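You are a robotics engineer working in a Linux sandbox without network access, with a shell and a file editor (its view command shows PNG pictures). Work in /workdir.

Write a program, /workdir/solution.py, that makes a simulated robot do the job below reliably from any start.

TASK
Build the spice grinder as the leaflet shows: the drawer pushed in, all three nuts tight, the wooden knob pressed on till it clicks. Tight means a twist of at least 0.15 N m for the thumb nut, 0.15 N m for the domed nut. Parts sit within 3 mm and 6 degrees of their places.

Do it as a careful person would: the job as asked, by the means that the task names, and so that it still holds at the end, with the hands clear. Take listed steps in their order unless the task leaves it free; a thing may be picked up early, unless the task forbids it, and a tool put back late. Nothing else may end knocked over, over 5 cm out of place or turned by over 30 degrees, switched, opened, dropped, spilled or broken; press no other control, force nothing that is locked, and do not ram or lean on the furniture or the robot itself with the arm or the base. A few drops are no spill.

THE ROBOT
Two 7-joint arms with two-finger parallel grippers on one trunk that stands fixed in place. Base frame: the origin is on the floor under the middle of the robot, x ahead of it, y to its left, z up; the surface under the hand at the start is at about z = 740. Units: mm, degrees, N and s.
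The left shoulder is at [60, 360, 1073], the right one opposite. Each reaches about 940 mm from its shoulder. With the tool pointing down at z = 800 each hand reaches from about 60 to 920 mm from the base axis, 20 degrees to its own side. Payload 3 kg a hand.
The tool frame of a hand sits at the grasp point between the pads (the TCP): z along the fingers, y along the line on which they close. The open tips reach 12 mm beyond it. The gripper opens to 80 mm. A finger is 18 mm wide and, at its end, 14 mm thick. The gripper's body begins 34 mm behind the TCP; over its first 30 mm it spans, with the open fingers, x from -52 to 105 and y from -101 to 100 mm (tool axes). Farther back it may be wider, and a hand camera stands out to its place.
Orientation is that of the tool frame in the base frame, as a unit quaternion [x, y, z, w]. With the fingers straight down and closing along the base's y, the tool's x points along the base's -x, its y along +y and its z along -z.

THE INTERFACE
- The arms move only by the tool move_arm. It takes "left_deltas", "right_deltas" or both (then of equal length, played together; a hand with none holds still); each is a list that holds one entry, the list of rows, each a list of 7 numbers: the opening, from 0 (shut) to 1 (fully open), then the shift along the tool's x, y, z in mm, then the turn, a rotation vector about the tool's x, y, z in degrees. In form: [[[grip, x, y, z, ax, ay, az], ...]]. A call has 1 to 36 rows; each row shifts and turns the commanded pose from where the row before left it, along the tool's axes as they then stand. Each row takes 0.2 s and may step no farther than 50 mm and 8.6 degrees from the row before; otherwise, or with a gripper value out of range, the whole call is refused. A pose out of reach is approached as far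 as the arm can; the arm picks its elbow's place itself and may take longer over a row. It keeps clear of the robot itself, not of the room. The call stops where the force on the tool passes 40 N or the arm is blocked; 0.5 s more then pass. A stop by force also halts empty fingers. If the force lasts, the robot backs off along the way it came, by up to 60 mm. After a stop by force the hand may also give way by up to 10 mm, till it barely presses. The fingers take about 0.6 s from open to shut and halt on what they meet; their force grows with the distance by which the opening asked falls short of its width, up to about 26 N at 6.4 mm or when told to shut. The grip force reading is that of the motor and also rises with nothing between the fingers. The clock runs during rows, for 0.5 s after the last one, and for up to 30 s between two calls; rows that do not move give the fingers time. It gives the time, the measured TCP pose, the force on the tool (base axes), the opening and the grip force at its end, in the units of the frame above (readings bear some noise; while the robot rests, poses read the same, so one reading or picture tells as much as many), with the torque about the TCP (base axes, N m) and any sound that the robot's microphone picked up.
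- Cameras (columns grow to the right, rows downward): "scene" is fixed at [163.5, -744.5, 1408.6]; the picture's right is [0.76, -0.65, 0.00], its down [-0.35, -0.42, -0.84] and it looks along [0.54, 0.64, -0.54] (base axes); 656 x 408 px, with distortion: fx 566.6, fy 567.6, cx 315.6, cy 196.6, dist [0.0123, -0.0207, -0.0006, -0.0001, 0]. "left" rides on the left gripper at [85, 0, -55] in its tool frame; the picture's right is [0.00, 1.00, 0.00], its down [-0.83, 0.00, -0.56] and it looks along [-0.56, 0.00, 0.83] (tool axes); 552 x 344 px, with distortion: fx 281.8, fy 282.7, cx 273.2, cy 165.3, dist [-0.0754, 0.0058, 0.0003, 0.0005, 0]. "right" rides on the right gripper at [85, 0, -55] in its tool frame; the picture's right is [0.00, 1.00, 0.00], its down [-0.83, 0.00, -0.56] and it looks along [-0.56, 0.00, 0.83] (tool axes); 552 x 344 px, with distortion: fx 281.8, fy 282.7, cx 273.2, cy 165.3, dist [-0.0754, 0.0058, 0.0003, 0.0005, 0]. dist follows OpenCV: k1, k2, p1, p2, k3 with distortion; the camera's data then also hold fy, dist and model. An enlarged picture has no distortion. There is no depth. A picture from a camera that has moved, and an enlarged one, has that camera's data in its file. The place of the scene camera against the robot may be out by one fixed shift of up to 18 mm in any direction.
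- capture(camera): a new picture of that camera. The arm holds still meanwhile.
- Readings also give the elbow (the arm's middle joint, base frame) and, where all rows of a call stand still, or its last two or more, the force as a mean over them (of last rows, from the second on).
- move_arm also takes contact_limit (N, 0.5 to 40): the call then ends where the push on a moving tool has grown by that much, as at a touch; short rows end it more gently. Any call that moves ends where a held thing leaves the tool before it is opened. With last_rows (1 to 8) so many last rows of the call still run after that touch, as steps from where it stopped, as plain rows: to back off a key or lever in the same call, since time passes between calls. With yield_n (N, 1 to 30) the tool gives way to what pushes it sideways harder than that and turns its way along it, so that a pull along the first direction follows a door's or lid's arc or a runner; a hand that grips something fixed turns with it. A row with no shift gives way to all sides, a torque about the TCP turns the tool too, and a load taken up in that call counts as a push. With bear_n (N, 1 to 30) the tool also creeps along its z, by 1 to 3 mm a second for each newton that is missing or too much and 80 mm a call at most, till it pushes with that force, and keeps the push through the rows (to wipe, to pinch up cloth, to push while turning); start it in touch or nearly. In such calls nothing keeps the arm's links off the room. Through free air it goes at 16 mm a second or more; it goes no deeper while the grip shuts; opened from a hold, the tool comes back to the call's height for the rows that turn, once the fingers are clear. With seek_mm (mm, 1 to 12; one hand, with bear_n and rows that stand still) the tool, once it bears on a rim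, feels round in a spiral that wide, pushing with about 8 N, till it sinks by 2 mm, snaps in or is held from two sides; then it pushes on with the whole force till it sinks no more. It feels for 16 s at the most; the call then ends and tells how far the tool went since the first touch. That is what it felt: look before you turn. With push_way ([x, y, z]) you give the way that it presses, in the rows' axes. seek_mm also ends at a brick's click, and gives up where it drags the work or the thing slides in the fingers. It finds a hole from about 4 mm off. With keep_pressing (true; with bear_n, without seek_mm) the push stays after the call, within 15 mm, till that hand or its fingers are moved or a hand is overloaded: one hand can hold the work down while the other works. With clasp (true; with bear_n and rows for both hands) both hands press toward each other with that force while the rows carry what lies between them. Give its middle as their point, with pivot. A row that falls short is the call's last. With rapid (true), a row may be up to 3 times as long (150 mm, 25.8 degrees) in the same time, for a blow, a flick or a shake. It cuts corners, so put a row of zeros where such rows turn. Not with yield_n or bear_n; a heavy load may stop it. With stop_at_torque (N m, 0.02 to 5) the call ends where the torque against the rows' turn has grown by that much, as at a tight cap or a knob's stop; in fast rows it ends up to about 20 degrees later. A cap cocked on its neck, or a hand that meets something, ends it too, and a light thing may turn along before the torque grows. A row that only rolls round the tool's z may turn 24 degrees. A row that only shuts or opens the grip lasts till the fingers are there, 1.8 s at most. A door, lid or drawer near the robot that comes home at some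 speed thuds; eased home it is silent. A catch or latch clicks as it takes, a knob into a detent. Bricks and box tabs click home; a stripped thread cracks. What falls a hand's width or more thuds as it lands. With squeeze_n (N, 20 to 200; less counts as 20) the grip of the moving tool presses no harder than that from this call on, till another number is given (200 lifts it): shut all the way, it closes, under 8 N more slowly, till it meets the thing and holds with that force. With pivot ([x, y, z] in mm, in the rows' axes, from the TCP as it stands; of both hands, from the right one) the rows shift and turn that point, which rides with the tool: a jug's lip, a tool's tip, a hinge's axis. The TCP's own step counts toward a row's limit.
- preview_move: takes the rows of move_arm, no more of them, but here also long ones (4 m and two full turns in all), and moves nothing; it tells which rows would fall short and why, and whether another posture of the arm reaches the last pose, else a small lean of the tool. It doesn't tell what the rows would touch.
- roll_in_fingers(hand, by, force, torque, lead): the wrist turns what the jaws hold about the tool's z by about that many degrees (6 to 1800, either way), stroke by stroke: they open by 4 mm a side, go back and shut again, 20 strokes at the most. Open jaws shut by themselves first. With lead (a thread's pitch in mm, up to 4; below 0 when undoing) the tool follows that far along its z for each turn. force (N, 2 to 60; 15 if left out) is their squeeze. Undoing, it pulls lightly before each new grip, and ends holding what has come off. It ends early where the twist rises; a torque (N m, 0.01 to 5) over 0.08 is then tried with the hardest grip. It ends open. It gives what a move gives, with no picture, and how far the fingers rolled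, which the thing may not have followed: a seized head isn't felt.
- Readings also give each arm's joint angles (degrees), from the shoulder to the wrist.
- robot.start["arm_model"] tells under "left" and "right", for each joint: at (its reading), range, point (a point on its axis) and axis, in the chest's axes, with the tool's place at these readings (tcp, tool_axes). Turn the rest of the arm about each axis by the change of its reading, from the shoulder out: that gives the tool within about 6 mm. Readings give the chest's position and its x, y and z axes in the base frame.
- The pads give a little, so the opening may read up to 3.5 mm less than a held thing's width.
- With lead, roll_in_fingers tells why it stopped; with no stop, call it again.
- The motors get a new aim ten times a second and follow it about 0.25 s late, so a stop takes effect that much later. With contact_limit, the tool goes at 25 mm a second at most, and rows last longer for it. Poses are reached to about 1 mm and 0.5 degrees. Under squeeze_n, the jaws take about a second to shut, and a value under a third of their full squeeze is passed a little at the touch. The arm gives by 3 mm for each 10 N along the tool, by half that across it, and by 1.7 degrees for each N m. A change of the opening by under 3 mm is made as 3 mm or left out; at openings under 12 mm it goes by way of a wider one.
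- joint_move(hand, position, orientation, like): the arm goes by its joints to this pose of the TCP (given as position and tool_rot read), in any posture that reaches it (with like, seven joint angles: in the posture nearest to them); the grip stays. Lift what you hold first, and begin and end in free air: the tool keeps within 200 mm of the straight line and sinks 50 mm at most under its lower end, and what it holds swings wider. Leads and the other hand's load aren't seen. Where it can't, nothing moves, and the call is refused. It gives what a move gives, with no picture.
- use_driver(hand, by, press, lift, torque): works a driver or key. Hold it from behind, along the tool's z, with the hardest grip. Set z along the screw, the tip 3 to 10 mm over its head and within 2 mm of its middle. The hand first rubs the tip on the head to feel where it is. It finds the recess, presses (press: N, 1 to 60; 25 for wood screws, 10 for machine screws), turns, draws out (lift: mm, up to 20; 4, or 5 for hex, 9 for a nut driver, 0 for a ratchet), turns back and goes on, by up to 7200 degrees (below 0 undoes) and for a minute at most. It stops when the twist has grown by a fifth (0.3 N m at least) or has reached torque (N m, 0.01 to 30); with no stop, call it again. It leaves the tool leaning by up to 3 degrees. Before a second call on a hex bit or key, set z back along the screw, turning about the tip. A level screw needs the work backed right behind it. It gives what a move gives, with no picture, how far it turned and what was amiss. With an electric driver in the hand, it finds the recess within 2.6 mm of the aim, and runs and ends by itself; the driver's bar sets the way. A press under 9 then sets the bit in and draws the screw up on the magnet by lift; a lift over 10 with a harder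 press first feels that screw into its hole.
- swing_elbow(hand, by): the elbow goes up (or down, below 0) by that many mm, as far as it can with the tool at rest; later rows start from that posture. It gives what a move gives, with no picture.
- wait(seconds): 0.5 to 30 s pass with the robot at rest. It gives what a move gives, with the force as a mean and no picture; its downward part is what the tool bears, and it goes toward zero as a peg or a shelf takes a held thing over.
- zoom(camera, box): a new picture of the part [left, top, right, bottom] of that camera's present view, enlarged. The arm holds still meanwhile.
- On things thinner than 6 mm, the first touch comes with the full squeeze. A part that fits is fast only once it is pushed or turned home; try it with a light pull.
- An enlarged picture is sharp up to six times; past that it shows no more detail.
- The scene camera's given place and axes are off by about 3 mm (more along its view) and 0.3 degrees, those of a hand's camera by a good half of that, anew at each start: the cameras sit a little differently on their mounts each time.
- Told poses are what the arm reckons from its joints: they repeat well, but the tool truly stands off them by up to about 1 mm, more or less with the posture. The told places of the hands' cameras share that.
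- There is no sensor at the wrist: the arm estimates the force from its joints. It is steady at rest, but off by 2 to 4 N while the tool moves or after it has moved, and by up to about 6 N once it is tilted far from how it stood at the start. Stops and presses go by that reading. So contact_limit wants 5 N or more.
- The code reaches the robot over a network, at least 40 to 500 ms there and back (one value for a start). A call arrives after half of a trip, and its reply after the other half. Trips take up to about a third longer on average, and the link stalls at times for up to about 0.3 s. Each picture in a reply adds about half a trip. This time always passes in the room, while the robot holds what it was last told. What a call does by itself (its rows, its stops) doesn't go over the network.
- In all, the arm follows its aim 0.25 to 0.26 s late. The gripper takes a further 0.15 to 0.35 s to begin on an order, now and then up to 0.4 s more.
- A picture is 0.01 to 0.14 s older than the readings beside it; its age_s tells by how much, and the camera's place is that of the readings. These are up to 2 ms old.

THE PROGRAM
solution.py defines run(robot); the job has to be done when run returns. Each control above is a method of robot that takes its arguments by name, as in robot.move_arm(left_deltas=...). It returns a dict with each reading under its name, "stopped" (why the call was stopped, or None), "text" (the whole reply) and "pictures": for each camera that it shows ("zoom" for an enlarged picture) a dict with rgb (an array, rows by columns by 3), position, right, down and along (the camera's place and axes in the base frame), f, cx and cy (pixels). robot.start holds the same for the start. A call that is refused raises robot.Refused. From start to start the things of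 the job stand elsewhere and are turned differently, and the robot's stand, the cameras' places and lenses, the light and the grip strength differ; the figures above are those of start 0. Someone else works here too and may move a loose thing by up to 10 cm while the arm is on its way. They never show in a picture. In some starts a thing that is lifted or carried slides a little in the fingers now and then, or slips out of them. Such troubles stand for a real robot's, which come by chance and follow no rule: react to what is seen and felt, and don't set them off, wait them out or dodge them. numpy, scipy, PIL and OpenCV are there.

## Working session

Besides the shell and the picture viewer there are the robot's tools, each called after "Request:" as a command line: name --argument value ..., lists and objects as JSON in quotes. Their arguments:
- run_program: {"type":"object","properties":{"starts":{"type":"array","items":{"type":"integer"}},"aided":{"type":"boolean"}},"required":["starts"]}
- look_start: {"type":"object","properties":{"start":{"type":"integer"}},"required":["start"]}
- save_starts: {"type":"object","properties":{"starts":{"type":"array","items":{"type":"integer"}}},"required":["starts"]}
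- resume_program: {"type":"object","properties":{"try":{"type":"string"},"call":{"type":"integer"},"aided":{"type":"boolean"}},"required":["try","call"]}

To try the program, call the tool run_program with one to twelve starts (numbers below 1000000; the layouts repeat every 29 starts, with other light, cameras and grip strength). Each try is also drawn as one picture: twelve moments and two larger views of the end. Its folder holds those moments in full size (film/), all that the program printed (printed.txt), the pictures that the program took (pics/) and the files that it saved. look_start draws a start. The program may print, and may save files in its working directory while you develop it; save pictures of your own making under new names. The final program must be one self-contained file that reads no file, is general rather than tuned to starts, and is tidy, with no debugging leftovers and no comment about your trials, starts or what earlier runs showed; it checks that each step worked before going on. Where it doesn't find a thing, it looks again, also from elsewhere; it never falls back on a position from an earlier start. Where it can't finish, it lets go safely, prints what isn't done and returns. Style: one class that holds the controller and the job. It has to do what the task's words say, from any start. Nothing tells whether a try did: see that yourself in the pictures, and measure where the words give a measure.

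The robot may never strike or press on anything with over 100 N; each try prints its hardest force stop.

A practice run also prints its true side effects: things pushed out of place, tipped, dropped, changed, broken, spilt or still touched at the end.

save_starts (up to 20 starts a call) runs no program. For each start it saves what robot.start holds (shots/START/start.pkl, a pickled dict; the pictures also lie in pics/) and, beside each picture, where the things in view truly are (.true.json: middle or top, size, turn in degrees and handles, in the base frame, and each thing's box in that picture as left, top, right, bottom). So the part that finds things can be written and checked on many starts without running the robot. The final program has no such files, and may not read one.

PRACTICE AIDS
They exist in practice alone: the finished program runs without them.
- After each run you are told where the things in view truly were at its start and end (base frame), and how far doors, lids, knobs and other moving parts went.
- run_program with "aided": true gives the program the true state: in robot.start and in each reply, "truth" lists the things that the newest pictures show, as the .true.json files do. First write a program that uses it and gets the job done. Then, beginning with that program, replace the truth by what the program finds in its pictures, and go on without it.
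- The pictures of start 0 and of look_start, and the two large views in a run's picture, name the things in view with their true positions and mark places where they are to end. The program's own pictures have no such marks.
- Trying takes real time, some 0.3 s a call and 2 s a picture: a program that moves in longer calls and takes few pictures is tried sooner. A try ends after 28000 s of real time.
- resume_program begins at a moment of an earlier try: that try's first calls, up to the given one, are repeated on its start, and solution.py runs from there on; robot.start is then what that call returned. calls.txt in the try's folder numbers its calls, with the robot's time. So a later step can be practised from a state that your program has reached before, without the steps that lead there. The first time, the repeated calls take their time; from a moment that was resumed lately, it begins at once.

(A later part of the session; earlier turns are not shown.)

```bash
cd /workdir; cat src/10_geometry.py src/20_parts.py src/25_holds.py
```

```text
"""Build the spice grinder of the leaflet with two arms and their hand cameras.

Every part is a few blocks and turned shapes. The same models serve to find a
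part by its colours, to measure its pose by its edges, and to keep the hands
clear of it. Poses are 4 x 4 matrices; lengths are in mm, angles in degrees.
"""

import contextlib
import functools
import itertools

import cv2
import numpy as np
from numpy.linalg import inv, norm
from scipy.spatial import cKDTree
from scipy.spatial.transform import Rotation

TABLE_Z = 740.0
UP = np.array([0.0, 0.0, 1.0])
HANDS = ("left", "right")


# ---------------------------------------------------------------- poses

def shift(x=0.0, y=0.0, z=0.0):
    pose = np.eye(4)
    pose[:3, 3] = x, y, z
    return pose


def turn(x=0.0, y=0.0, z=0.0):
    """The pose turned by a rotation vector."""
    pose = np.eye(4)
    pose[:3, :3] = Rotation.from_rotvec([x, y, z], degrees=True).as_matrix()
    return pose


def carry(pose, points):
    return np.asarray(points, float) @ pose[:3, :3].T + pose[:3, 3]


def rotation_of(pose):
    return Rotation.from_matrix(pose[:3, :3]).as_rotvec(degrees=True)


def yaw_of(pose):
    return np.degrees(np.arctan2(pose[1, 0] - pose[0, 1], pose[0, 0] + pose[1, 1]))


def tilt_of(pose):
    return np.degrees(np.arccos(np.clip(pose[2, 2], -1, 1)))


def wrap(angle):
    return (angle + 180.0) % 360.0 - 180.0


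def on_table(x, y, yaw=0.0):
    return shift(x, y, TABLE_Z) @ turn(z=yaw)


def levelled(pose):
    return shift(*pose[:3, 3]) @ turn(z=yaw_of(pose))


def raised(pose, height):
    return shift(z=height) @ pose


DOWN = turn(y=180)


# ---------------------------------------------------------------- solids

def block(colour, x, y, z, holes=(), frame=np.eye(4)):
    """A box; each extent is a (low, high) pair or a half width."""
    low, high = np.array([(-e, e) if np.isscalar(e) else e for e in (x, y, z)], float).T
    return dict(colour=colour, frame=frame, low=low, high=high, profile=None, holes=holes)


def turned(colour, profile, holes=(), frame=np.eye(4)):
    """A body of revolution about z, from (radius, height) pairs."""
    profile = np.array(profile, float)
    radius = profile[:, 0].max()
    solid = block(colour, radius, radius, (profile[0, 1], profile[-1, 1]), holes, frame)
    return dict(solid, profile=profile)


def wire(lines):
    """Straight edges with no body between them."""
    lines = np.array(lines, float)
    return dict(block(None, 0, 0, 0), lines=lines)


def bore(radius, low, high, x=0.0):
    return turned(None, [(radius, low), (radius, high)], frame=shift(x))


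def inside(solid, points, depth):
    """Which points, given in the solid's own frame, lie deeper than depth in it."""
    within = np.all((points > solid["low"] + depth) & (points < solid["high"] - depth), axis=-1)
    if solid["profile"] is not None:
        radius, height = solid["profile"].T
        limit = np.interp(points[..., 2], height, radius) - depth
        within &= np.hypot(points[..., 0], points[..., 1]) < limit
    for hole in solid["holes"]:
        within &= ~inside(hole, carry(inv(hole["frame"]), points), -depth)
    return within


def placed(solids, pose):
    return [dict(solid, frame=pose @ solid["frame"]) for solid in solids]


def hidden(points, eye, solids):
    """Which points cannot be seen from the eye."""
    blocked = np.zeros(len(points), bool)
    for solid in solids:
        back = inv(solid["frame"])
        start = carry(back, points)
        ray = carry(back, eye) - start + 1e-9
        first, second = (solid["low"] - start) / ray, (solid["high"] - start) / ray
        enter = np.maximum(np.minimum(first, second).max(axis=1), 0)
        leave = np.minimum(np.maximum(first, second).min(axis=1), 1)
        hit = np.flatnonzero((leave > enter) & ~blocked)
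        along = enter[hit, None] + (leave - enter)[hit, None] * np.linspace(0.01, 0.99, 36)
        samples = start[hit, None] + along[..., None] * ray[hit, None]
        blocked[hit] = inside(solid, samples, 0.15).any(axis=1)
    return blocked


def line_points(start, end, spacing):
    count = max(1, round(norm(end - start) / spacing))
    points = start + np.outer((np.arange(count) + 0.5) / count, end - start)
    return points, np.tile((end - start) / norm(end - start), (count, 1))


def circle_points(radius, height, spacing):
    angle = np.linspace(0, 2 * np.pi, max(8, round(2 * np.pi * radius / spacing)), endpoint=False)
    cos, sin = np.cos(angle), np.sin(angle)
    return np.c_[radius * cos, radius * sin, height + 0 * cos], np.c_[-sin, cos, 0 * cos]


def solid_edges(solid, eye, spacing):
    """Lines that may show from the eye, as (points, tangents, is a sharp corner)."""
    lines = []
    if "lines" in solid:
        lines = [(*line_points(a, b, spacing), True) for a, b in solid["lines"]]
    elif solid["profile"] is None:
        corners = np.array(list(itertools.product(*zip(solid["low"], solid["high"]))))
        for a, b in itertools.combinations(corners, 2):
            if np.count_nonzero(a != b) == 1:
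                lines.append((*line_points(a, b, spacing), True))
    else:
        profile = solid["profile"]
        steps = np.diff(profile, axis=0)
        slopes = np.degrees(np.r_[0, np.arctan2(steps[:, 1], steps[:, 0]), np.pi])
        for (radius, height), bend in zip(profile, np.abs(np.diff(slopes))):
            lines.append((*circle_points(radius, height, spacing), bend > 40))
        ex, ey, ez = carry(inv(solid["frame"]), eye)
        for (r, z), (dr, dz) in zip(profile, steps):
            cosine = (r + dr / dz * (ez - z)) / np.hypot(ex, ey) if dz else 2.0
            for side in (-1, 1) if abs(cosine) < 1 else ():
                angle = np.arctan2(ey, ex) + side * np.arccos(cosine)
                out = np.array([np.cos(angle), np.sin(angle), 0.0])
                ends = r * out + z * UP, (r + dr) * out + (z + dz) * UP
                lines.append((*line_points(*ends, spacing), True))
    frame = solid["frame"]
    lines = [(carry(frame, p), t @ frame[:3, :3].T, sharp) for p, t, sharp in lines]
    for hole in placed(solid["holes"], frame):
        lines += solid_edges(hole, eye, spacing)
    return lines


def surface_points(solid, spacing):
    """Points all over a solid, in the frame that it is placed in."""
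    if solid["profile"] is None:
        axes = [np.linspace(a, b, int((b - a) / spacing) + 2)
                for a, b in zip(solid["low"], solid["high"])]
        points = np.stack(np.meshgrid(*axes), axis=-1).reshape(-1, 3)
        points = points[np.any((points == solid["low"]) | (points == solid["high"]), axis=1)]
    else:
        outline = np.vstack([[0, solid["low"][2]], solid["profile"], [0, solid["high"][2]]])
        rings = [np.linspace(a, b, int(norm(b - a) / spacing) + 1, endpoint=False)
                 for a, b in zip(outline, outline[1:])]
        points = np.vstack([circle_points(r, z, spacing)[0] for r, z in np.vstack(rings)])
    points = points[inside(solid, points, -0.05)]
    holes = [surface_points(hole, spacing) for hole in solid["holes"]]
    points = np.vstack([points] + [p[inside(solid, p, -0.05)] for p in holes])
    return carry(solid["frame"], points)


def distance_to(solid, points):
    """Distance of points, in the solid's own frame, to the box or cylinder round it."""
    x, y, z = np.maximum(solid["low"] - points, points - solid["high"]).T
    if solid["profile"] is not None:
        x, y = np.hypot(*points.T[:2]) - solid["high"][0], z
        z = np.full_like(y, -np.inf)
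    outside = np.sqrt(sum(np.maximum(gap, 0) ** 2 for gap in (x, y, z)))
    return outside + np.minimum(np.maximum(x, np.maximum(y, z)), 0)


def corners_of(solids):
    return np.vstack([carry(s["frame"], list(itertools.product(*zip(s["low"], s["high"]))))
                      for s in solids])

# ---------------------------------------------------------------- the parts

POST = [(3, 82), (3, 131), (2.85, 131), (2.85, 146), (2.0, 147)]
THUMB_NUT = [turned("brass", [(11.9, 0), (11.9, 14)], [bore(3.4, 0, 14)])]

SOLIDS = {
    "case": [
        block("black", 74, 66, (2, 14)),
        block("dark wood", 62, 58, (14, 72), [block(None, 42.3, (-58, 46), (14, 56.5))]),
        block("dark wood", 72, 62, (72, 82), [bore(21.3, 72, 82)]),
        turned("steel", POST, frame=shift(60)),
        turned("steel", POST, frame=shift(-60)),
    ],
    "drawer": [
        block("pale wood", 41.5, (-36, 62), (0, 39), [block(None, 36.5, (-36, 57), (4, 39))]),
        block("dark wood", 45, (-44, -36), (0, 45)),
        turned("brass", [(4, 44), (4, 53), (8.7, 53), (8.7, 60), (6, 63.5)],
               frame=shift(z=22) @ turn(x=90)),
    ],
    "ring": [
        turned("black", [(20.3, 0), (20.3, 11), (26, 11), (26, 21.4), (25.4, 22)],
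               [turned(None, [(13, 0), (13, 11), (17.7, 22)])]),
    ],
    "shaft": [
        turned("steel", [(12.5, 0), (12.5, 11.5), (5.95, 31.5), (5.95, 80), (4.8, 80), (4.8, 88),
                         (2.85, 89), (2.85, 102), (2.0, 103)]),
    ],
    "hopper": [
        turned("copper", [(31, 0), (31, 11), (48, 42)],
               [turned(None, [(27, 0), (27, 11), (44.5, 42)])]),
    ],
    "bridge": [
        block("black", 70, 14, (0, 8), [bore(9.5, 0, 8), bore(3.5, 0, 8, 60), bore(3.5, 0, 8, -60)]),
    ],
    "first thumb nut": THUMB_NUT,
    "second thumb nut": THUMB_NUT,
    "bushing": [turned("grey", [(9, 0), (9, 6), (13, 6), (13, 15)], [bore(6.2, 0, 15)])],
    "collar": [turned("grey", [(19.9, 0), (19.9, 9)], [bore(6.2, 0, 9)])],
    "crank": [
        block("red", 11, 11, (0, 10), [block(None, 4.25, 4.25, (0, 10))]),
        block("red", (11, 99), 7.5, (0, 8)),
        turned("steel", [(4.2, 8), (4.2, 24), (3.2, 25)], frame=shift(90)),
    ],
    "domed nut": [turned("black", [(12.9, 0), (12.9, 14), (11, 17), (6, 19)])],
    "knob": [turned("pale wood", [(10.5, 0), (10.5, 15), (14, 22), (15, 29), (9, 37)])],
    "rest": [
        block("pale wood", (31, 42), 52, (0, 10)),
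        block("pale wood", (-42, -31), 52, (0, 10)),
        block("pale wood", 31, 7, (0, 4)),
    ],
    "leaflet": [block("paper", 210, (0, 2), (0, 305), frame=shift(y=-96) @ turn(x=-30))],
}


def finger_solids(gap):
    fingers = []
    for frame in (shift(y=gap / 2), turn(z=180) @ shift(y=gap / 2)):
        fingers += [block(None, 9, (0, 14), (-9, 12), frame=frame),
                    block(None, 10, (0, 20), (-18, -9), frame=frame),
                    block(None, 11, (0, 27), (-34, -18), frame=frame)]
    return fingers


PALM = [
    block(None, 19, 101, (-55, -34)),
    block(None, 30, 101, (-103, -55)),
    block(None, (-52, -26), 20, (-83, -47)),
    block(None, (70, 110), 15, (-88, -49)),
    block(None, (30, 72), 10, (-105, -62)),
    block(None, 22, (0, 95), (-150, -103)),
    turned(None, [(50, -270), (50, -103)]),
]

# The outline of an open finger's pad, as the hand's camera sees it.
PAD_OUTLINE = np.array([
    [(8.2, 54.0, 10.5), (8.2, 39.9, 10.0)], [(8.2, 49.8, 9.7), (8.2, 49.9, -4.3)],
    [(8.2, 55.0, 9.8), (8.2, 55.1, -4.4)], [(7.2, 48.9, -4.9), (-8.8, 48.9, -4.8)],
    [(-9.8, 48.8, -4.8), (-9.8, 41.2, -4.6)], [(-9.8, 40.7, -3.7), (-9.8, 40.7, 1.6)]])
OPEN_PADS = [wire(np.vstack([PAD_OUTLINE, PAD_OUTLINE * (1, -1, 1)]))]
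# In the case's frame: where each part belongs, and the height at which its underside
# first meets what it goes on.
SEATS = {
    "drawer": (shift(0, -22.3, 14.5), None),
    "ring": (shift(z=70.5), 82),
    "shaft": (shift(z=70), 93),
    "hopper": (shift(z=82), 93),
    "bridge": (shift(z=124), 147),
    "first thumb nut": (shift(60, 0, 132), 147),
    "second thumb nut": (shift(-60, 0, 132), 147),
    "bushing": (shift(z=126), 173),
    "collar": (shift(z=141), 173),
    "crank": (shift(z=150), 173),
    "domed nut": (shift(z=160), 173),
    "knob": (shift(90, 0, 158), 175),
}
# The parts that go on another part than the case, and the point on it to aim for.
GUIDES = {
    "bushing": ("shaft", (0, 0, 90)), "collar": ("shaft", (0, 0, 90)),
    "crank": ("shaft", (0, 0, 90)), "domed nut": ("shaft", (0, 0, 100)),
    "knob": ("crank", (90, 0, 25)),
}

# Round parts: the height of the grasp point on the axis, and the width there.
ROUND_HOLDS = {
    "ring": (25.5, 51.5), "shaft": (75, 11), "first thumb nut": (15, 23),
    "second thumb nut": (15, 23), "bushing": (20, 25.5), "collar": (14, 39),
    "domed nut": (15, 24.5), "knob": (29, 29),
}


def is_round(name):
    return name in ROUND_HOLDS or name == "hopper"


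def basic_holds(name):
    """Grasps in a part's frame, as (tool pose, width, whether it serves for fitting)."""
    around, both_ways = range(0, 360, 15), (0, 180)
    if name in ROUND_HOLDS:
        height, width = ROUND_HOLDS[name]
        return [(shift(z=height) @ turn(z=a) @ DOWN, width, True) for a in around]
    if name == "hopper":
        return [(turn(z=a) @ shift(0, 43.5, 36.5) @ turn(x=-29.5) @ turn(z=b) @ DOWN, 3.6, True)
                for a in around for b in both_ways]
    if name == "case":
        return [(shift(0, y, 83.5) @ turn(z=a) @ DOWN, 42.8, True)
                for y in (-40.7, 40.7) for a in both_ways]
    if name == "drawer":
        sides = [(shift(x, y, 36) @ turn(z=a) @ DOWN, 5, (y, a) == (-22, 90))
                 for x in (-39, 39) for y in (-22, 40) for a in (90, -90)]
        ends = [(shift(0, y, z) @ turn(z=a) @ DOWN, width, False)
                for y, z, width in ((-40, 46, 8), (59.5, 36, 5)) for a in both_ways]
        return sides + ends
    if name == "bridge":
        return [(shift(x, 0, 14.3) @ turn(z=a) @ DOWN, 27.5, abs(x) == 29)
                for x in (-29, 29, 0, -52, 52) for a in both_ways]
    arm = [(shift(x, 0, 13.7) @ turn(z=a) @ DOWN, 15 if x else 22, x == 0)
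           for x in (0, 24, 46, 68) for a in both_ways]
    return arm + [(shift(90, 0, 25) @ turn(z=a) @ DOWN, 8.4, False) for a in around[::2]]


def holds(name, pose, for_fitting):
    """The ways to take a part as it lies. Leaning ones reach farther, and stand it up."""
    lying = tilt_of(pose) > 45
    pitches = range(-135, 136, 15) if lying else (0,) if for_fitting else range(-50, 51, 10)
    rolls = (0,) if for_fitting or is_round(name) else (0, -6, 6, -12, 12)
    found = []
    for (basic, width, fits), pitch, roll in itertools.product(basic_holds(name), pitches, rolls):
        grasp, opening = basic @ turn(y=pitch), min(80, width + (9 if name == "case" else 17))
        level = abs((pose @ grasp)[2, 1]) < 0.13 and (pose @ grasp)[2, 2] < -0.6
        if for_fitting and (lying or not fits) or lying and not level:
            continue
        least = 1.8 if lying else lowest(finger_solids(0), pose @ basic)
        sunk = least - lowest(finger_solids(0), pose @ grasp)
        grasp = inv(pose) @ raised(pose @ grasp, max(0, sunk))
        taken = raised(grasp, abs(roll) / 4) @ turn(x=roll)
        if min(clearance(PALM, [taken], cloud(name)) - 3,
               clearance(finger_solids(opening), [taken], cloud(name))) > 0:
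            found.append(dict(grasp=grasp, taken=taken, width=width, opening=opening,
                              cost=abs(pitch) / 5 + abs(roll) + 4 * (not fits)))
    return found


def resting(name, tilt=0):
    """The pose of a part that lies at the origin, tipped over by tilt."""
    if name in ("bridge", "case", "leaflet"):
        return shift(z=10 * (name == "bridge"))
    points = np.vstack([surface_points(s, 2) for s in placed(SOLIDS[name], turn(y=tilt))])
    return shift(z=-points[:, 2].min()) @ turn(y=tilt)


@functools.cache
def cloud(name):
    """Points all over a part, to keep clear of."""
    spacing = {"leaflet": 10, "case": 6, "drawer": 5}.get(name, 3.5)
    return np.vstack([surface_points(solid, spacing) for solid in SOLIDS[name]])
```

```bash
cd /workdir; cat src/30_edges.py src/40_search.py src/50_arm.py
```

```text
# ---------------------------------------------------------------- measuring by edges

def project(view, points):
    """Pixels of points in a view, and whether each lies in the picture."""
    x, y, depth = np.moveaxis(carry(inv(view["camera"]), points), -1, 0)
    x, y = x / np.maximum(depth, 1.0), y / np.maximum(depth, 1.0)
    k1, k2, p1, p2, k3 = view["dist"]
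    square = np.minimum(x * x + y * y, 2.0)
    gain = 1 + square * (k1 + square * (k2 + square * k3))
    u = view["cx"] + view["fx"] * (x * gain + 2 * p1 * x * y + p2 * (square + 2 * x * x))
    v = view["cy"] + view["fy"] * (y * gain + 2 * p2 * x * y + p1 * (square + 2 * y * y))
    height, width = view["rgb"].shape[:2]
    shown = (depth > 1) & (u > 2) & (u < width - 3) & (v > 2) & (v < height - 3)
    return np.stack([u, v], axis=-1), shown


def sample(image, pixels):
    return cv2.remap(image, pixels.astype(np.float32), None, cv2.INTER_LINEAR,
                     borderMode=cv2.BORDER_REPLICATE)


def visible_edges(solids, view, others):
    """Points, tangents and weights of the edges of placed solids that a view shows."""
    eye = view["camera"][:3, 3]
    size = max(np.max(solid["high"] - solid["low"]) for solid in solids)
    lines = [line for solid in solids for line in solid_edges(solid, eye, 0.6 + size / 50)]
    points, tangents = (np.vstack([line[k] for line in lines]) for k in (0, 1))
    sharp = np.concatenate([np.full(len(line[0]), line[2]) for line in lines])
    beyond = points + 0.8 * (points - eye) / norm(points - eye, axis=1)[:, None]
    crease = np.any([inside(s, carry(inv(s["frame"]), beyond), 0.02) for s in solids], axis=0)
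    keep = project(view, points)[1] & (sharp | ~crease)
    keep[keep] = ~hidden(points[keep], eye, solids + others + view["hands"])
    return points[keep], tangents[keep], np.where(crease, 0.4, 1.0)[keep]


def edge_evidence(view, points, tangents, reach):
    """Contrast across each model edge, at offsets of up to reach mm to both sides.

    Returns the offsets, the contrast there, and each edge's sideways direction.
    """
    pixels = project(view, points)[0]
    along = project(view, points + 0.1 * tangents)[0] - pixels
    along /= norm(along, axis=1)[:, None] + 1e-9
    across = along[:, ::-1] * (1, -1)
    moves = np.stack([project(view, points + 0.1 * axis)[0] - pixels for axis in np.eye(3)], 1)
    sideways = np.einsum("nij,nj->ni", moves, across) / 0.1
    scale = norm(sideways, axis=1)
    blur = max(0.7, np.median(scale) * reach / 14)
    image = cv2.GaussianBlur(view["rgb"].astype(np.float32), (0, 0), blur)
    offsets = np.linspace(-reach, reach, 41)
    line = pixels[:, None] + across[:, None] * (scale[:, None] * offsets)[..., None]
    sides = [sum(sample(image, line + (side * across + k * along)[:, None] * blur)
                 for k in (-2, 0, 2)) / 3 for side in (-1, 1)]
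    contrast = norm(sides[1] - sides[0], axis=-1) / (norm(sides[0] + sides[1], axis=-1) + 120)
    return offsets, contrast, sideways / scale[:, None]


def contrast_peaks(offsets, contrast):
    """Place and strength (0 to 1) of every local peak; strength 0 elsewhere."""
    before, peak, after = contrast[:, :-2], contrast[:, 1:-1], contrast[:, 2:]
    is_peak = (peak > before) & (peak >= after)
    nudge = 0.5 * (before - after) / np.minimum(before - 2 * peak + after, -1e-9)
    place = offsets[1:-1] + np.clip(nudge, -1, 1) * (offsets[1] - offsets[0])
    return place, is_peak * peak ** 2 / (peak ** 2 + 0.022 ** 2)


def solve_edges(place, strength, weight, jacobian, spread, drift, width, search):
    """The small move that lays the most model edges on peaks, within a prior spread."""
    step = np.zeros(6)
    if search:
        grid = np.arange(-24, 25) * width / 4
        score = (strength[:, None] * np.exp(-0.5 * ((grid[:, None] - place[:, None]) / width) ** 2))
        score = score.max(axis=2) * weight[:, None]
        draws = np.random.default_rng(0).normal(size=(600, 6)) * spread
        for shrink in (1.0, 0.4, 0.15):
            trials = np.vstack([step, step + draws * shrink])
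            cells = np.clip(np.rint(jacobian @ trials.T * 4 / width) + 24, 0, 48).astype(int)
            total = np.take_along_axis(score, cells, axis=1).sum(axis=0) / weight.sum()
            step = trials[np.argmax(total - 0.004 * (((trials + drift) / spread) ** 2).sum(axis=1))]
    for _ in range(8):
        error = place - (jacobian @ step)[:, None]
        belief = strength * np.exp(-0.5 * (error / width) ** 2)
        belief *= (weight / (belief.sum(axis=1) + 0.25))[:, None] * 30 / weight.sum() / width ** 2
        normal = jacobian.T @ (belief.sum(axis=1)[:, None] * jacobian) + np.diag(spread ** -2.0)
        pull = jacobian.T @ (belief * error).sum(axis=1) - (step + drift) / spread ** 2
        step = step + np.linalg.solve(normal, pull)
    error = place - (jacobian @ step)[:, None]
    return step, (strength * np.exp(-0.5 * (error / width) ** 2)).max(axis=1)


def fit_pose(solids, pose, views, others, spread, reach, axes=np.eye(4)):
    """Refine a pose by the edges in the views; returns it with the share of edges found.

    spread holds the likely shifts and turns along the given axes, and reach is how
    far an edge may be from where the pose puts it.
    """
    spread, axes, drift = np.array(spread, float), axes[:3, :3], np.zeros(6)
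    middle = np.mean([carry(s["frame"], (s["low"] + s["high"]) / 2) for s in solids], axis=0)
    distance = min(norm(view["camera"][:3, 3] - pose[:3, 3]) / view["fx"] for view in views)
    finest = max(1.2, 3.6 * distance)
    for stage, span in enumerate(np.geomspace(max(reach, finest), finest, 3)):
        centre, found = carry(pose, middle), []
        for view in views:
            points, tangents, weight = visible_edges(placed(solids, pose), view, others)
            if len(points):
                offsets, contrast, sideways = edge_evidence(view, points, tangents, span)
                levers = np.radians(np.cross(points - centre, sideways))
                found.append((*contrast_peaks(offsets, contrast), weight,
                              np.hstack([sideways @ axes, levers @ axes])))
        if sum(len(entry[0]) for entry in found) < 25:
            return pose, 0.0
        place, strength, weight, jacobian = (np.concatenate(column) for column in zip(*found))
        step, support = solve_edges(place, strength, weight, jacobian, spread, drift,
                                    span / 6, search=stage == 0)
        drift += step
        pose = shift(*(centre + axes @ step[:3])) @ turn(*(axes @ step[3:])) @ shift(*-centre) @ pose
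    return pose, float(np.average(support, weights=weight ** 3))


# ---------------------------------------------------------------- finding by colour

# Mean and spread of log brightness, log red/green and log blue/green, against the table's.
COLOURS = {
    "table": ((-0.15, 0.0, 0.0), (0.7, 0.055, 0.06)),
    "black": ((-1.7, 0.11, 0.14), (0.4, 0.09, 0.1)),
    "grey": ((-0.1, 0.15, 0.1), (0.45, 0.07, 0.07)),
    "brass": ((-0.6, 0.37, -0.8), (0.6, 0.13, 0.25)),
    "copper": ((-0.9, 0.8, -0.48), (0.7, 0.2, 0.2)),
    "dark wood": ((-1.0, 0.45, -0.08), (0.5, 0.08, 0.09)),
    "pale wood": ((-0.5, 0.33, -0.21), (0.6, 0.07, 0.08)),
    "red": ((-1.1, 1.1, 0.05), (0.6, 0.25, 0.14)),
}
CELL = 2.5
GRID = np.stack(np.meshgrid(np.arange(280, 1200, CELL), np.arange(-680, 680, CELL),
                            indexing="ij"), axis=-1)


def table_colour(views):
    pixels = np.vstack([view["rgb"][::4, ::4].reshape(-1, 3) for view in views]).astype(float)
    green = (pixels[:, 1] > pixels[:, 0]) & (pixels[:, 1] > pixels[:, 2] * 1.04)
    return np.median(pixels[green] if green.any() else pixels, axis=0)


def colour_maps(view):
    """How likely each pixel is to show each material."""
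    if "maps" not in view:
        smooth = cv2.GaussianBlur(view["rgb"].astype(np.float32), (0, 0), 0.8)
        red, green, blue = np.moveaxis(np.log((smooth + 8) / (view["table"] + 8)), -1, 0)
        features = np.stack([green, red - green, blue - green], axis=-1)
        odds = {name: np.exp(-0.5 * (((features - mean) / spread) ** 2).sum(axis=-1))
                for name, (mean, spread) in COLOURS.items()}
        total = sum(odds.values()) + 0.01
        maps = {name: value / total for name, value in odds.items()}
        maps["paper"] = 1 - maps["table"]
        # Polished steel mirrors the table, and shows only by standing out from it.
        ground = cv2.medianBlur(view["rgb"][..., 1].copy(), 2 * round(view["fx"] / 18) + 1)
        contrast = np.abs(np.log((smooth[..., 1] + 8) / (ground + 8.0)))
        maps["steel"] = np.clip(contrast / 0.16, 0, 1) * (maps["table"] + maps["grey"])
        view["maps"] = {name: value.astype(np.float32) for name, value in maps.items()}
    return view["maps"]


def unexplained(view, solids):
    """The pixels of a view that neither the solids nor the hands cover."""
    mask = np.ones(view["rgb"].shape[:2], np.float32)
    for solid in solids + view["hands"]:
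        points = surface_points(solid, 4 + np.max(solid["high"] - solid["low"]) / 12)
        points = points[carry(inv(view["camera"]), points)[:, 2] > 20]
        if len(points) > 2:
            pixels = np.clip(project(view, points)[0], -5000, 5000).astype(np.int32)
            hull = cv2.convexHull(pixels)
            cv2.fillConvexPoly(mask, hull, 0)
            cv2.polylines(mask, [hull], True, 0, 4)
    return mask


def layer_maker(views, known):
    """Gives layer(colour, *heights): from -1 to 1, whether the views show that colour there."""
    masks = [unexplained(view, known) for view in views]
    coarse = cv2.resize(GRID, None, fx=0.25, fy=0.25)

    @functools.cache
    def layer(colour, *heights):
        total, weight = 0.0, 0.3
        for view, mask in zip(views, masks):
            share, seen = 0.0, 1.0
            for height in heights:
                plane = np.dstack([coarse, np.full(coarse.shape[:2], TABLE_Z + height)])
                pixels = cv2.resize(project(view, plane)[0].astype(np.float32), GRID.shape[1::-1])
                share = np.maximum(share, sample(colour_maps(view)[colour], pixels))
                seen = seen * cv2.remap(mask, pixels, None, cv2.INTER_LINEAR)
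            total, weight = total + seen * (2 * share - 1), weight + seen
        return total / weight

    return layer


def wall_distance(views):
    """The x at which the table ends ahead of the robot."""
    table = cv2.blur(layer_maker(views, [])("table", 0), (5, 5)) > 0.3
    ends = np.where(table, GRID[..., 0], 0).max(axis=0)
    return np.percentile(ends[(GRID[0, :, 1] > 50) & (GRID[0, :, 1] < 450)], 60)


def colour_probes(solids):
    """Points, in groups of one colour and height, that show of solids from above."""
    groups = {}
    for solid in solids:
        if solid["colour"] == "steel":
            along = np.linspace(solid["low"][2], solid["high"][2], 21 if len(solids) == 1 else 0)
            points = carry(solid["frame"], np.outer(along, UP))
        else:
            points = surface_points(solid, CELL) - 0.8 * UP
            points = points[inside(solid, carry(inv(solid["frame"]), points), 0.3)] + 0.8 * UP
            points = points[~hidden(points, 1e4 * UP, solids) & (points[:, 2] < 100)]
        step = max(4, round(np.ptp(points[:, 2]) / 8)) if len(points) else 1
        for point in points:
            groups.setdefault((solid["colour"], round(point[2] / step) * step), []).append(point)
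    return groups


def template_score(layer, groups, outline, yaw):
    """For every grid cell, how well the probes fit there with bare table round them."""
    half = int(norm(outline[:, :2], axis=1).max() / CELL) + 7

    def cells(points):
        return np.rint(carry(turn(z=yaw), points)[:, :2] / CELL).astype(np.int32) + half

    score, count = 0.0, sum(map(len, groups.values()))
    for (colour, height), points in groups.items():
        kernel = np.zeros((2 * half + 1,) * 2, np.float32)
        np.add.at(kernel, tuple(cells(points).T), 1 / count)
        score = score + cv2.filter2D(layer(colour, height), -1, kernel)
    outside = np.ones((2 * half + 1,) * 2, np.uint8)
    cv2.fillConvexPoly(outside, cv2.convexHull(cells(outline)[:, ::-1].copy()), 0)
    away = cv2.distanceTransform(outside, cv2.DIST_L2, 3)
    border = ((away > 0.5) & (away < 4)).astype(np.float32)
    top = max(height for _, height in groups)
    return (score + cv2.filter2D(layer("table", 0, top), -1, border / border.sum())) / 2


def candidates(layer, solids, lie, yaws, allowed, count):
    """The likeliest poses of a part that lies in a given way, each with its score."""
    groups = colour_probes(placed(solids, lie))
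    outline = np.vstack([surface_points(solid, 5) for solid in placed(solids, lie)])
    outline = outline[outline[:, 2] < 100]
    scores = np.array([template_score(layer, groups, outline, yaw) for yaw in yaws])
    scores[:, ~allowed] = -1
    found = []
    for _ in range(count):
        k, i, j = np.unravel_index(np.argmax(scores), scores.shape)
        found.append((scores[k, i, j], on_table(*GRID[i, j], yaws[k]) @ lie))
        similar = np.abs(wrap(np.array(yaws) - yaws[k])) < 35
        scores[similar, max(i - 6, 0):i + 7, max(j - 6, 0):j + 7] = -1
    return found


def colour_votes(views, colour, points, solids):
    """How likely each sighting of the points is to be of that colour."""
    votes = [np.zeros(0)]
    for view in views:
        pixels, seen = project(view, points)
        seen[seen] = ~hidden(points[seen], view["camera"][:3, 3], solids + view["hands"])
        if seen.any():
            votes.append(sample(colour_maps(view)[colour], pixels[seen][None])[0])
    return np.concatenate(votes)


def colour_share(solids, pose, views, others):
    """The share of a part's visible surface that has the colour it should have."""
    solids, votes = placed(solids, pose), []
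    spacing = 1 + max(np.max(s["high"] - s["low"]) for s in solids) / 20
    for solid in solids:
        if solid["colour"] != "steel" or len(solids) == 1:
            points = surface_points(solid, spacing)
            votes.append(colour_votes(views, solid["colour"], points, solids + others))
    votes = np.concatenate(votes)
    return votes.sum() / (len(votes) + 5)


def main_colour(solids):
    return max(solids, key=lambda solid: np.prod(solid["high"] - solid["low"]))["colour"]

# ---------------------------------------------------------------- reach and paths

# The arm avoids swinging its elbow, which is the third joint's work.
EASE = np.array([1, 1, 0.25, 1, 1, 1, 1])


def arm_model(start, hand):
    """The joints of an arm, in the base frame."""
    told, chest = start["arm_model"][hand], shift(*start["chest position"])
    chest[:3, :3] = np.transpose(start["chest axes"])
    tool = shift(*told["tcp"])
    tool[:3, :3] = np.transpose(told["tool_axes"])
    return dict(at=np.array(told["at"], float), range=np.array(told["range"], float),
                point=carry(chest, told["point"]), axis=np.array(told["axis"]) @ chest[:3, :3].T,
                tool=chest @ tool)


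def arm_motion(arm, joints):
    """Tool rotations, tool positions and Jacobians for rows of joint angles."""
    rotation, offset = np.tile(np.eye(3), (len(joints), 1, 1)), np.zeros((len(joints), 3))
    points, axes = [], []
    for point, axis, change in zip(arm["point"], arm["axis"], (joints - arm["at"]).T):
        points.append(rotation @ point + offset)
        axes.append(rotation @ axis)
        rotation = rotation @ Rotation.from_rotvec(np.outer(change, axis), degrees=True).as_matrix()
        offset = points[-1] - rotation @ point
    position = rotation @ arm["tool"][:3, 3] + offset
    columns = [np.hstack([np.cross(a, position - p) / 300, a]) for a, p in zip(axes, points)]
    return rotation @ arm["tool"][:3, :3], position, np.stack(columns, axis=-1)


def solve_arm(arm, poses):
    """Joint angles for tool poses with the elbow up, and the room left to the joints' ends."""
    poses = np.array(poses)
    joints = np.tile(arm["at"], (len(poses), 1))
    low, high = arm["range"].T.copy()
    low[3], low[4], high[4] = 36.0, -135.0, 135.0
    for count in range(30):
        rotation, position, jacobian = arm_motion(arm, joints)
        twist = Rotation.from_matrix(poses[:, :3, :3] @ rotation.transpose(0, 2, 1)).as_rotvec()
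        error = np.hstack([(poses[:, :3, 3] - position) / 300, twist])
        if count < 2:
            joints[:, 6] += np.degrees(np.sum(twist * jacobian[:, 3:, 6], axis=1))
            continue
        jacobian = jacobian * EASE
        normal = jacobian.transpose(0, 2, 1) @ jacobian + 0.003 * np.eye(7)
        step = np.degrees(np.linalg.solve(normal, jacobian.transpose(0, 2, 1) @ error[..., None]))
        joints += EASE * step[..., 0] / np.maximum(1, np.abs(step).max(axis=1) / 20)
        joints[:, :6] = np.clip(joints[:, :6], low[:6], high[:6])
    middle = (low[6] + high[6]) / 2
    joints[:, 6] = middle + wrap(joints[:, 6] - middle)
    room = np.minimum(joints - low, high - joints).min(axis=1)
    return joints, np.where(norm(error, axis=1) < 0.005, room, -1.0)


def heading_and_lean(pose):
    heading = yaw_of(pose @ DOWN)
    return heading, rotation_of(inv(turn(z=heading) @ DOWN) @ pose)


def between(start, end, step=45.0, long_way=False):
    """Poses from after start to end: straight on, turning about the vertical and leaning."""
    (heading, lean), (last_heading, last_lean) = heading_and_lean(start), heading_and_lean(end)
    swing = wrap(last_heading - heading)
    swing -= 360 * np.sign(swing) * long_way
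    way = end[:3, 3] - start[:3, 3]
    count = int(max(norm(way) / step, (abs(swing) + norm(last_lean - lean)) / 8)) + 1
    return [shift(*(start[:3, 3] + f * way)) @ turn(z=heading + f * swing) @ DOWN
            @ turn(*(lean + f * (last_lean - lean))) for f in np.arange(1, count + 1) / count]


def clearance(solids, poses, points, enough=20.0):
    """The least distance between points and solids that ride with the tool through poses."""
    least, corners = enough, corners_of(solids)
    for pose in poses:
        near, box = points, carry(pose, corners)
        for axis in (2, 0, 1):
            along = near[:, axis]
            near = near[(along > box[:, axis].min() - enough) & (along < box[:, axis].max() + enough)]
        for solid in placed(solids, pose) if len(near) else ():
            least = min(least, distance_to(solid, carry(inv(solid["frame"]), near)).min())
    return least


def lowest(solids, pose):
    """The height over the table of the lowest corner of solids at a pose."""
    return carry(pose, corners_of(solids))[:, 2].min() - TABLE_Z
```

```bash
cd /workdir; cat src/60_robot.py
```

```text
# ---------------------------------------------------------------- the robot and the job

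CAMERA_MOUNT = shift(85, 0, -55) @ turn(y=-34.21) @ turn(z=90)
STANDBY = {"left": shift(430, 500, 1040) @ DOWN, "right": shift(430, -500, 1040) @ DOWN}
# Rounds of looks over the table: x, lean, y of the left hand, y of the right hand.
SURVEYS = (
    ((480, 20, 380, -60), (690, 0, 380, -60), (690, 0, 120, -330), (480, 20, 120, -330)),
    ((420, 15, 20, -450), (740, 10, 220, -250), (740, 10, 480, -150), (420, 15, 480, 20)),
)
SEARCH_ORDER = ("leaflet", "case", "drawer", "hopper", "bridge", "rest", "crank", "ring", "knob",
                "collar", "bushing", "first thumb nut", "second thumb nut", "domed nut", "shaft")
# In the case's frame: room round the case, and for the drawer and the hand that brings it.
CASE_ROOM = block(None, 110, 102, (-5, 300))
DRAWER_ROOM = (block(None, (-58, 80), (-222, 0), (11, 300)),
               block(None, (-115, 160), (-290, 0), (70, 300)))
# A hand that holds the crank still comes from its far end, lying below the other hand.
CRANK_HOLD = shift(90, 0, 4) @ turn(z=180) @ DOWN @ turn(y=-75)
HIGH = TABLE_Z + 235
TIGHT = 0.3


class GrinderBuilder:
    """Drives both arms and builds the grinder. A step that fails raises RuntimeError."""

    def __init__(self, robot):
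        self.robot = robot
        self.reading = dict(robot.start)
        self.arms = {hand: arm_model(robot.start, hand) for hand in HANDS}
        self.opening = dict.fromkeys(HANDS, 80.0)
        self.lens = {}
        self.camera_fix = {}
        self.table_colour = {}
        self.loose = {}
        self.fitted = {}
        self.load = None

    # ------------------------------------------------------------ moving

    def call(self, control, **arguments):
        reply = getattr(self.robot, control)(**arguments)
        self.reading.update(reply)
        return reply

    def tool(self, hand):
        pose = shift(*self.reading[hand + "_position"])
        pose[:3, :3] = Rotation.from_quat(self.reading[hand + "_tool_rot"]).as_matrix()
        return pose

    def gap(self, hand):
        return self.reading[hand + "_finger_gap"]

    def rows(self, hand, poses):
        steps = [inv(a) @ b for a, b in zip([self.tool(hand)] + poses, poses)]
        return [[self.opening[hand] / 80, *map(float, step[:3, 3]), *map(float, rotation_of(step))]
                for step in steps]

    def follow(self, hand, poses, **options):
        """Move through poses; tells whether that went without a stop."""
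        for first in range(0, len(poses), 36):
            rows = self.rows(hand, poses[first:first + 36])
            if self.call("move_arm", **{hand + "_deltas": [rows]}, **options)["stopped"]:
                return False
        return True

    def move(self, hand, pose, step=40.0, **options):
        return self.follow(hand, between(self.tool(hand), pose, step), **options)

    def stay(self, hand, rows=1, **options):
        return self.follow(hand, [self.tool(hand)] * rows, **options)

    def set_opening(self, hand, opening):
        self.opening[hand] = float(opening)
        self.stay(hand)

    def settle(self, hand, pose):
        """Repeat a short move until the measured pose is the one asked for."""
        for _ in range(4):
            error = inv(self.tool(hand)) @ pose
            if max(norm(error[:2, 3]), abs(error[2, 3]) / 2, norm(rotation_of(error))) < 0.55:
                break
            self.move(hand, pose)

    def withdraw(self, hand, distance):
        self.move(hand, self.tool(hand) @ shift(z=-distance), step=15)

    # ------------------------------------------------------------ where things are

    def pose_of(self, name):
        if self.load and self.load["name"] == name:
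            return self.tool(self.load["hand"]) @ inv(self.load["grasp"])
        return self.pose_of("case") @ self.fitted[name] if name in self.fitted else self.loose[name]

    def names(self, *without):
        return [name for name in [*self.loose, *self.fitted] if name not in without]

    def body(self, name):
        """A thing's solids in its own frame; the case's include what has been fitted to it."""
        parts = self.fitted.items() if name == "case" else ()
        return SOLIDS[name] + [s for part, pose in parts for s in placed(SOLIDS[part], pose)]

    def solids(self, *without):
        return [s for name in self.names(*without) for s in placed(SOLIDS[name], self.pose_of(name))]

    def points(self, *without):
        return np.vstack([carry(self.pose_of(name), cloud(name)) for name in self.names(*without)])

    def carried(self, hand):
        """The solids of what a hand holds, in its tool frame."""
        if self.load and self.load["hand"] == hand:
            return placed(SOLIDS[self.load["name"]], inv(self.load["grasp"]))
        return []

    # ------------------------------------------------------------ paths

    def route(self, hand, goal, floor):
        """A path up, across and down to the goal that is in reach and clear of things."""
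        start, load = self.tool(hand), self.carried(hand)
        moving = PALM + finger_solids(self.gap(hand) if load else 80) + load
        closing = PALM + finger_solids(self.gap(hand) if load else self.opening[hand])
        points = self.points(self.load["name"] if load else None) if self.loose else np.zeros((0, 3))
        base = max(floor, min(start[2, 3], goal[2, 3]))
        inward = np.array([560, np.clip((start[1, 3] + goal[1, 3]) / 2, -350, 350)])
        ways = itertools.product((14, 5), base + np.arange(0, 200, 25), (False, True), (False, True))
        for margin, height, by_middle, long_way in ways:
            first, last = (raised(pose, max(0, height - pose[2, 3])) for pose in (start, goal))
            stops = [first, last]
            if by_middle:
                stops[1:1] = [shift(*(inward - pose[:2, 3]), height - pose[2, 3]) @ pose for pose in stops]
            legs = [between(a, b, long_way=long_way and 2 * k + 2 == len(stops))
                    for k, (a, b) in enumerate(zip(stops, stops[1:]))]
            across = [pose for leg in legs for pose in leg]
            up, down = between(start, first), between(last, goal)
            joints, room = solve_arm(self.arms[hand], up + across + down)
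            if room[len(up):].min() < 1 or np.abs(np.diff(joints, axis=0)).max() > 60:
                continue
            fine = [p for a, b in zip([first] + across, across) for p in between(a, b, 20)]
            if clearance(moving, fine, points) > margin and clearance(
                    closing, between(last, goal, 15), points) > 1:
                return up + across + down
        raise RuntimeError(f"there is no free path for the {hand} hand")

    def travel(self, hand, goal, floor=HIGH):
        if not self.follow(hand, self.route(hand, goal, floor)):
            raise RuntimeError(f"the {hand} hand was stopped on its way")
        if norm(self.tool(hand)[:3, 3] - goal[:3, 3]) > 12:
            raise RuntimeError(f"the {hand} hand fell short")

    def stand_by(self, *hands):
        for hand in hands:
            if norm(self.tool(hand)[:3, 3] - STANDBY[hand][:3, 3]) > 20:
                self.travel(hand, STANDBY[hand])

    def strain(self, hand, poses, opening, points, twist=0):
        """How awkward each tool pose is to get into along the tool; infinite where it can't be."""
        backed = [pose @ shift(z=-45) for pose in poses]
        twisted = [pose @ turn(z=twist * share) for share in (-1, -0.5, 0.5, 1) if twist for pose in poses]
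        room = solve_arm(self.arms[hand], poses + backed + twisted)[1].reshape(-1, len(poses)).min(axis=0)
        costs, fingers = np.full(len(poses), np.inf), finger_solids(opening)
        for k in np.flatnonzero(room > 4):
            way = between(backed[k], poses[k], 16)
            palm = min(clearance(PALM, way, points), lowest(PALM, poses[k]))
            tips = clearance(fingers, way, points)
            if palm > 3.5 and tips > 1.0 and lowest(fingers, poses[k]) > 0.8:
                costs[k] = (max(0, 15 - palm) ** 2 / 12 + max(0, 8 - tips) ** 2 / 6
                            + max(0, 25 - room[k]) / 3 + abs(heading_and_lean(poses[k])[0]) / 90)
        return costs

    def plan(self, name, goals, for_fitting):
        """The best hand, hold and goal for taking a part to one of the goals, or None."""
        if not goals or self.covered(name):
            return None
        pose, points = self.pose_of(name), self.points(name)
        ways = holds(name, pose, for_fitting)
        options, known, twist = [], {}, 50 * (for_fitting and name == "crank")
        for hand in HANDS:
            side = (1 if hand == "left" else -1) * pose[1, 3]
            for opening in {way["opening"] for way in ways} if side > -190 else ():
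                alike = [way for way in ways if way["opening"] == opening]
                costs = self.strain(hand, [pose @ way["taken"] for way in alike], opening, points)
                options += [(cost + way["cost"] - min(side, 100) / 40, hand, way)
                            for cost, way in zip(costs, alike) if cost < np.inf]
        best, choice = np.inf, None
        for cost, hand, way in sorted(options, key=lambda option: option[0])[:60]:
            if cost >= best:
                break
            targets = [goal @ way["grasp"] for goal, _ in goals]
            keys = [(hand, *np.round(target[:3], 2).flat) for target in targets]
            fresh = [k for k, key in enumerate(keys) if key not in known]
            if fresh:
                costs = self.strain(hand, [targets[k] for k in fresh], way["width"] + 9, points, twist)
                known.update(zip([keys[k] for k in fresh], costs))
            for (goal, extra), key, target in zip(goals, keys, targets):
                swing = abs(wrap(heading_and_lean(target)[0] - heading_and_lean(pose @ way["grasp"])[0]))
                if cost + extra + known[key] + swing / 120 < best:
                    best, choice = cost + extra + known[key] + swing / 120, (hand, way, goal)
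        return choice

    # ------------------------------------------------------------ seeing

    def view_of(self, hand, picture):
        camera = shift(*picture["position"])
        axes = np.transpose([picture["right"], picture["down"], picture["along"]])
        camera[:3, :3] = Rotation.from_matrix(axes).as_matrix()
        tool = self.tool(hand)
        return dict(rgb=np.ascontiguousarray(picture["rgb"], np.uint8), told=inv(tool) @ camera,
                    camera=tool @ self.camera_fix.get(hand, CAMERA_MOUNT), tool=tool, hand=hand,
                    fx=picture["f"], fy=picture.get("fy", picture["f"]), cx=picture["cx"],
                    cy=picture["cy"], dist=picture.get("dist", [0.0] * 5),
                    table=self.table_colour.get(hand),
                    hands=placed(finger_solids(self.gap(hand)), tool))

    def look(self, hand, around=None):
        """A view from a hand's camera; enlarged round some points, if they are given."""
        if around is None:
            self.lens[hand] = self.call("capture", camera=hand)["pictures"][hand]
            return self.view_of(hand, self.lens[hand])
        whole = self.view_of(hand, self.lens[hand])
        size = np.array(whole["rgb"].shape[1::-1])
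        pixels = np.clip(project(whole, around)[0], 0, size)
        half = size / 2 * np.clip(((np.ptp(pixels, axis=0) + 36) / size).max(), 1 / 5, 1)
        middle = np.clip((pixels.min(axis=0) + pixels.max(axis=0)) / 2, half, size - half)
        box = [int(value) for value in (*(middle - half), *(middle + half))]
        return self.view_of(hand, self.call("zoom", camera=hand, box=box)["pictures"]["zoom"])

    def calibrate(self, views):
        """Find how each camera truly sits, from the open fingers in its views."""
        for hand in HANDS:
            own = [view for view in views if view["hand"] == hand]
            in_tool = [dict(view, camera=CAMERA_MOUNT, hands=[]) for view in own]
            offset, found = fit_pose(OPEN_PADS, np.eye(4), in_tool, [], (3, 3, 3, 0.01, 0.01, 0.01), 9)
            if found < 0.4:
                raise RuntimeError(f"the {hand} camera does not show its fingers")
            self.camera_fix[hand], self.table_colour[hand] = inv(offset) @ CAMERA_MOUNT, table_colour(own)
            for view in own:
                view.update(camera=view["tool"] @ self.camera_fix[hand], table=self.table_colour[hand])

    def sweep(self, stations):
        """Views of the table from both hands."""
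        views = []
        for number, (x, lean, *sides) in enumerate(stations):
            goals = {hand: shift(x, y, 1020) @ DOWN @ turn(y=lean) for hand, y in zip(HANDS, sides)}
            if number == 0:
                for hand in sorted(HANDS, key=lambda h: -abs(goals[h][1, 3])):
                    self.travel(hand, goals[hand], floor=1020)
            else:
                rows = {hand: self.rows(hand, between(self.tool(hand), goals[hand])) for hand in HANDS}
                count = max(map(len, rows.values())) + 1
                self.call("move_arm", **{
                    hand + "_deltas": [own + [own[0][:1] + [0.0] * 6] * (count - len(own))]
                    for hand, own in rows.items()})
            for hand in HANDS:
                views.append(self.look(hand))
                views[-1]["hands"] += placed(self.carried(hand), self.tool(hand))
        return views

    def match(self, name, pose, views, known):
        """A thing's pose refined from a guess, and how well the views bear it out."""
        solids, spread = self.body(name), (3, 3, 1, 0.5, 0.5, 10 if tilt_of(pose) > 45 else 4)
        pose, edges = fit_pose(solids, pose, views, known, spread, 8)
        colours = colour_share(solids, pose, views, known)
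        return pose, (2 * edges + colours) * (min(edges, colours) > 0.27)

    def search(self, name, views, known, wall):
        """The pose of a thing on the table, or None if nothing in the views is like it."""
        tilt = 80 * (name == "knob")
        if name == "leaflet":
            yaws = range(-114, -65, 3)
        elif is_round(name):
            yaws = range(0, 360 if tilt else 1, 20)
        else:
            yaws = range(0, 180 if name in ("bridge", "rest") else 360, 8)
        allowed = GRID[..., 0] < wall - (70 if name == "leaflet" else 20)
        best, choice, layer = 0.0, None, layer_maker(views, known)
        for score, guess in candidates(layer, self.body(name), resting(name, tilt), yaws, allowed, 3):
            pose, likeness = self.match(name, guess, views, known)
            if score > 0.27 and likeness and score + likeness > best:
                best, choice = score + likeness, pose
        return choice

    def survey(self):
        """Find everything that lies on the table, from further places where need be."""
        missing = [name for name in SEARCH_ORDER if name not in self.fitted
                   and not (self.load and self.load["name"] == name)]
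        views, known = [], []
        for stations in SURVEYS:
            views += self.sweep(stations)
            if len(self.camera_fix) < len(HANDS):
                self.calibrate(views)
            wall = wall_distance(views)
            for name in [name for name in missing if name in self.loose]:
                pose, likeness = self.match(name, self.loose[name], views, self.solids(name, *self.fitted))
                if likeness:
                    self.loose[name] = pose
                    known += placed(self.body(name), pose)
                    missing.remove(name)
            for name in list(missing):
                pose = self.search(name, views, known, wall)
                if pose is not None:
                    if name == "case" and "drawer" not in self.fitted:
                        pose = self.facing(pose, views)
                    self.loose[name] = pose
                    known += placed(self.body(name), pose)
                    missing.remove(name)
            if not missing:
                return
        raise RuntimeError("not found: " + ", ".join(missing))

    def facing(self, case, views):
        """The case's pose, turned so that its opening is on the side where it shows dark."""
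        face = np.array([(x, -58.3, z) for x in range(-35, 36, 5) for z in range(20, 52, 5)])
        closed = [dict(solid, holes=()) for solid in placed(SOLIDS["case"], case)]
        for stations in (SURVEYS[1], None):
            darkness = [colour_votes(views, "black", points, closed).sum()
                        - colour_votes(views, "dark wood", points, closed).sum()
                        for points in (carry(case, face), carry(case @ turn(z=180), face))]
            if abs(darkness[0] - darkness[1]) > 0.4 * len(face) or stations is None:
                return case @ turn(z=180 * np.argmax(darkness))
            views = views + self.sweep(stations)

    def measure(self, name, views, spread, reach=5.0, axes=np.eye(4), pose=None):
        """The pose of a part near where it should be, or None if it is not seen there."""
        others = self.solids(name)
        pose = self.pose_of(name) if pose is None else pose
        pose, edges = fit_pose(SOLIDS[name], pose, views, others, spread, reach, axes)
        colours = colour_share(SOLIDS[name], pose, views, others)
        return pose if edges > 0.25 and colours > 0.25 else None

    def relocate(self, name, view):
        """Measure a part on the table anew; it may lie flat or be propped up."""
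        lying = tilt_of(self.loose[name]) > 45
        spread = (3, 3, 0.8, 0.3, 0.3, 5 if lying else 2)
        if name == "crank":
            spread = (3, 3, 2, 4, 4, 2)
        pose = self.measure(name, [view], spread, reach=7)
        if pose is None:
            raise RuntimeError(f"the {name} is not where it was")
        self.loose[name] = levelled(pose) if tilt_of(pose) < 3 else pose

    def check_grip(self):
        if self.gap(self.load["hand"]) < self.load["width"] / 2:
            name, self.load = self.load["name"], None
            raise RuntimeError(f"the {name} slipped out of the fingers")

    def check_load(self, views):
        """Measure how the part lies in the fingers."""
        self.check_grip()
        tool = self.tool(self.load["hand"])
        pose = self.measure(self.load["name"], views, (2, 0.2, 2, 0.7, 4, 0.7), 7, axes=tool)
        if pose is not None:
            self.load["grasp"] = inv(pose) @ tool
```

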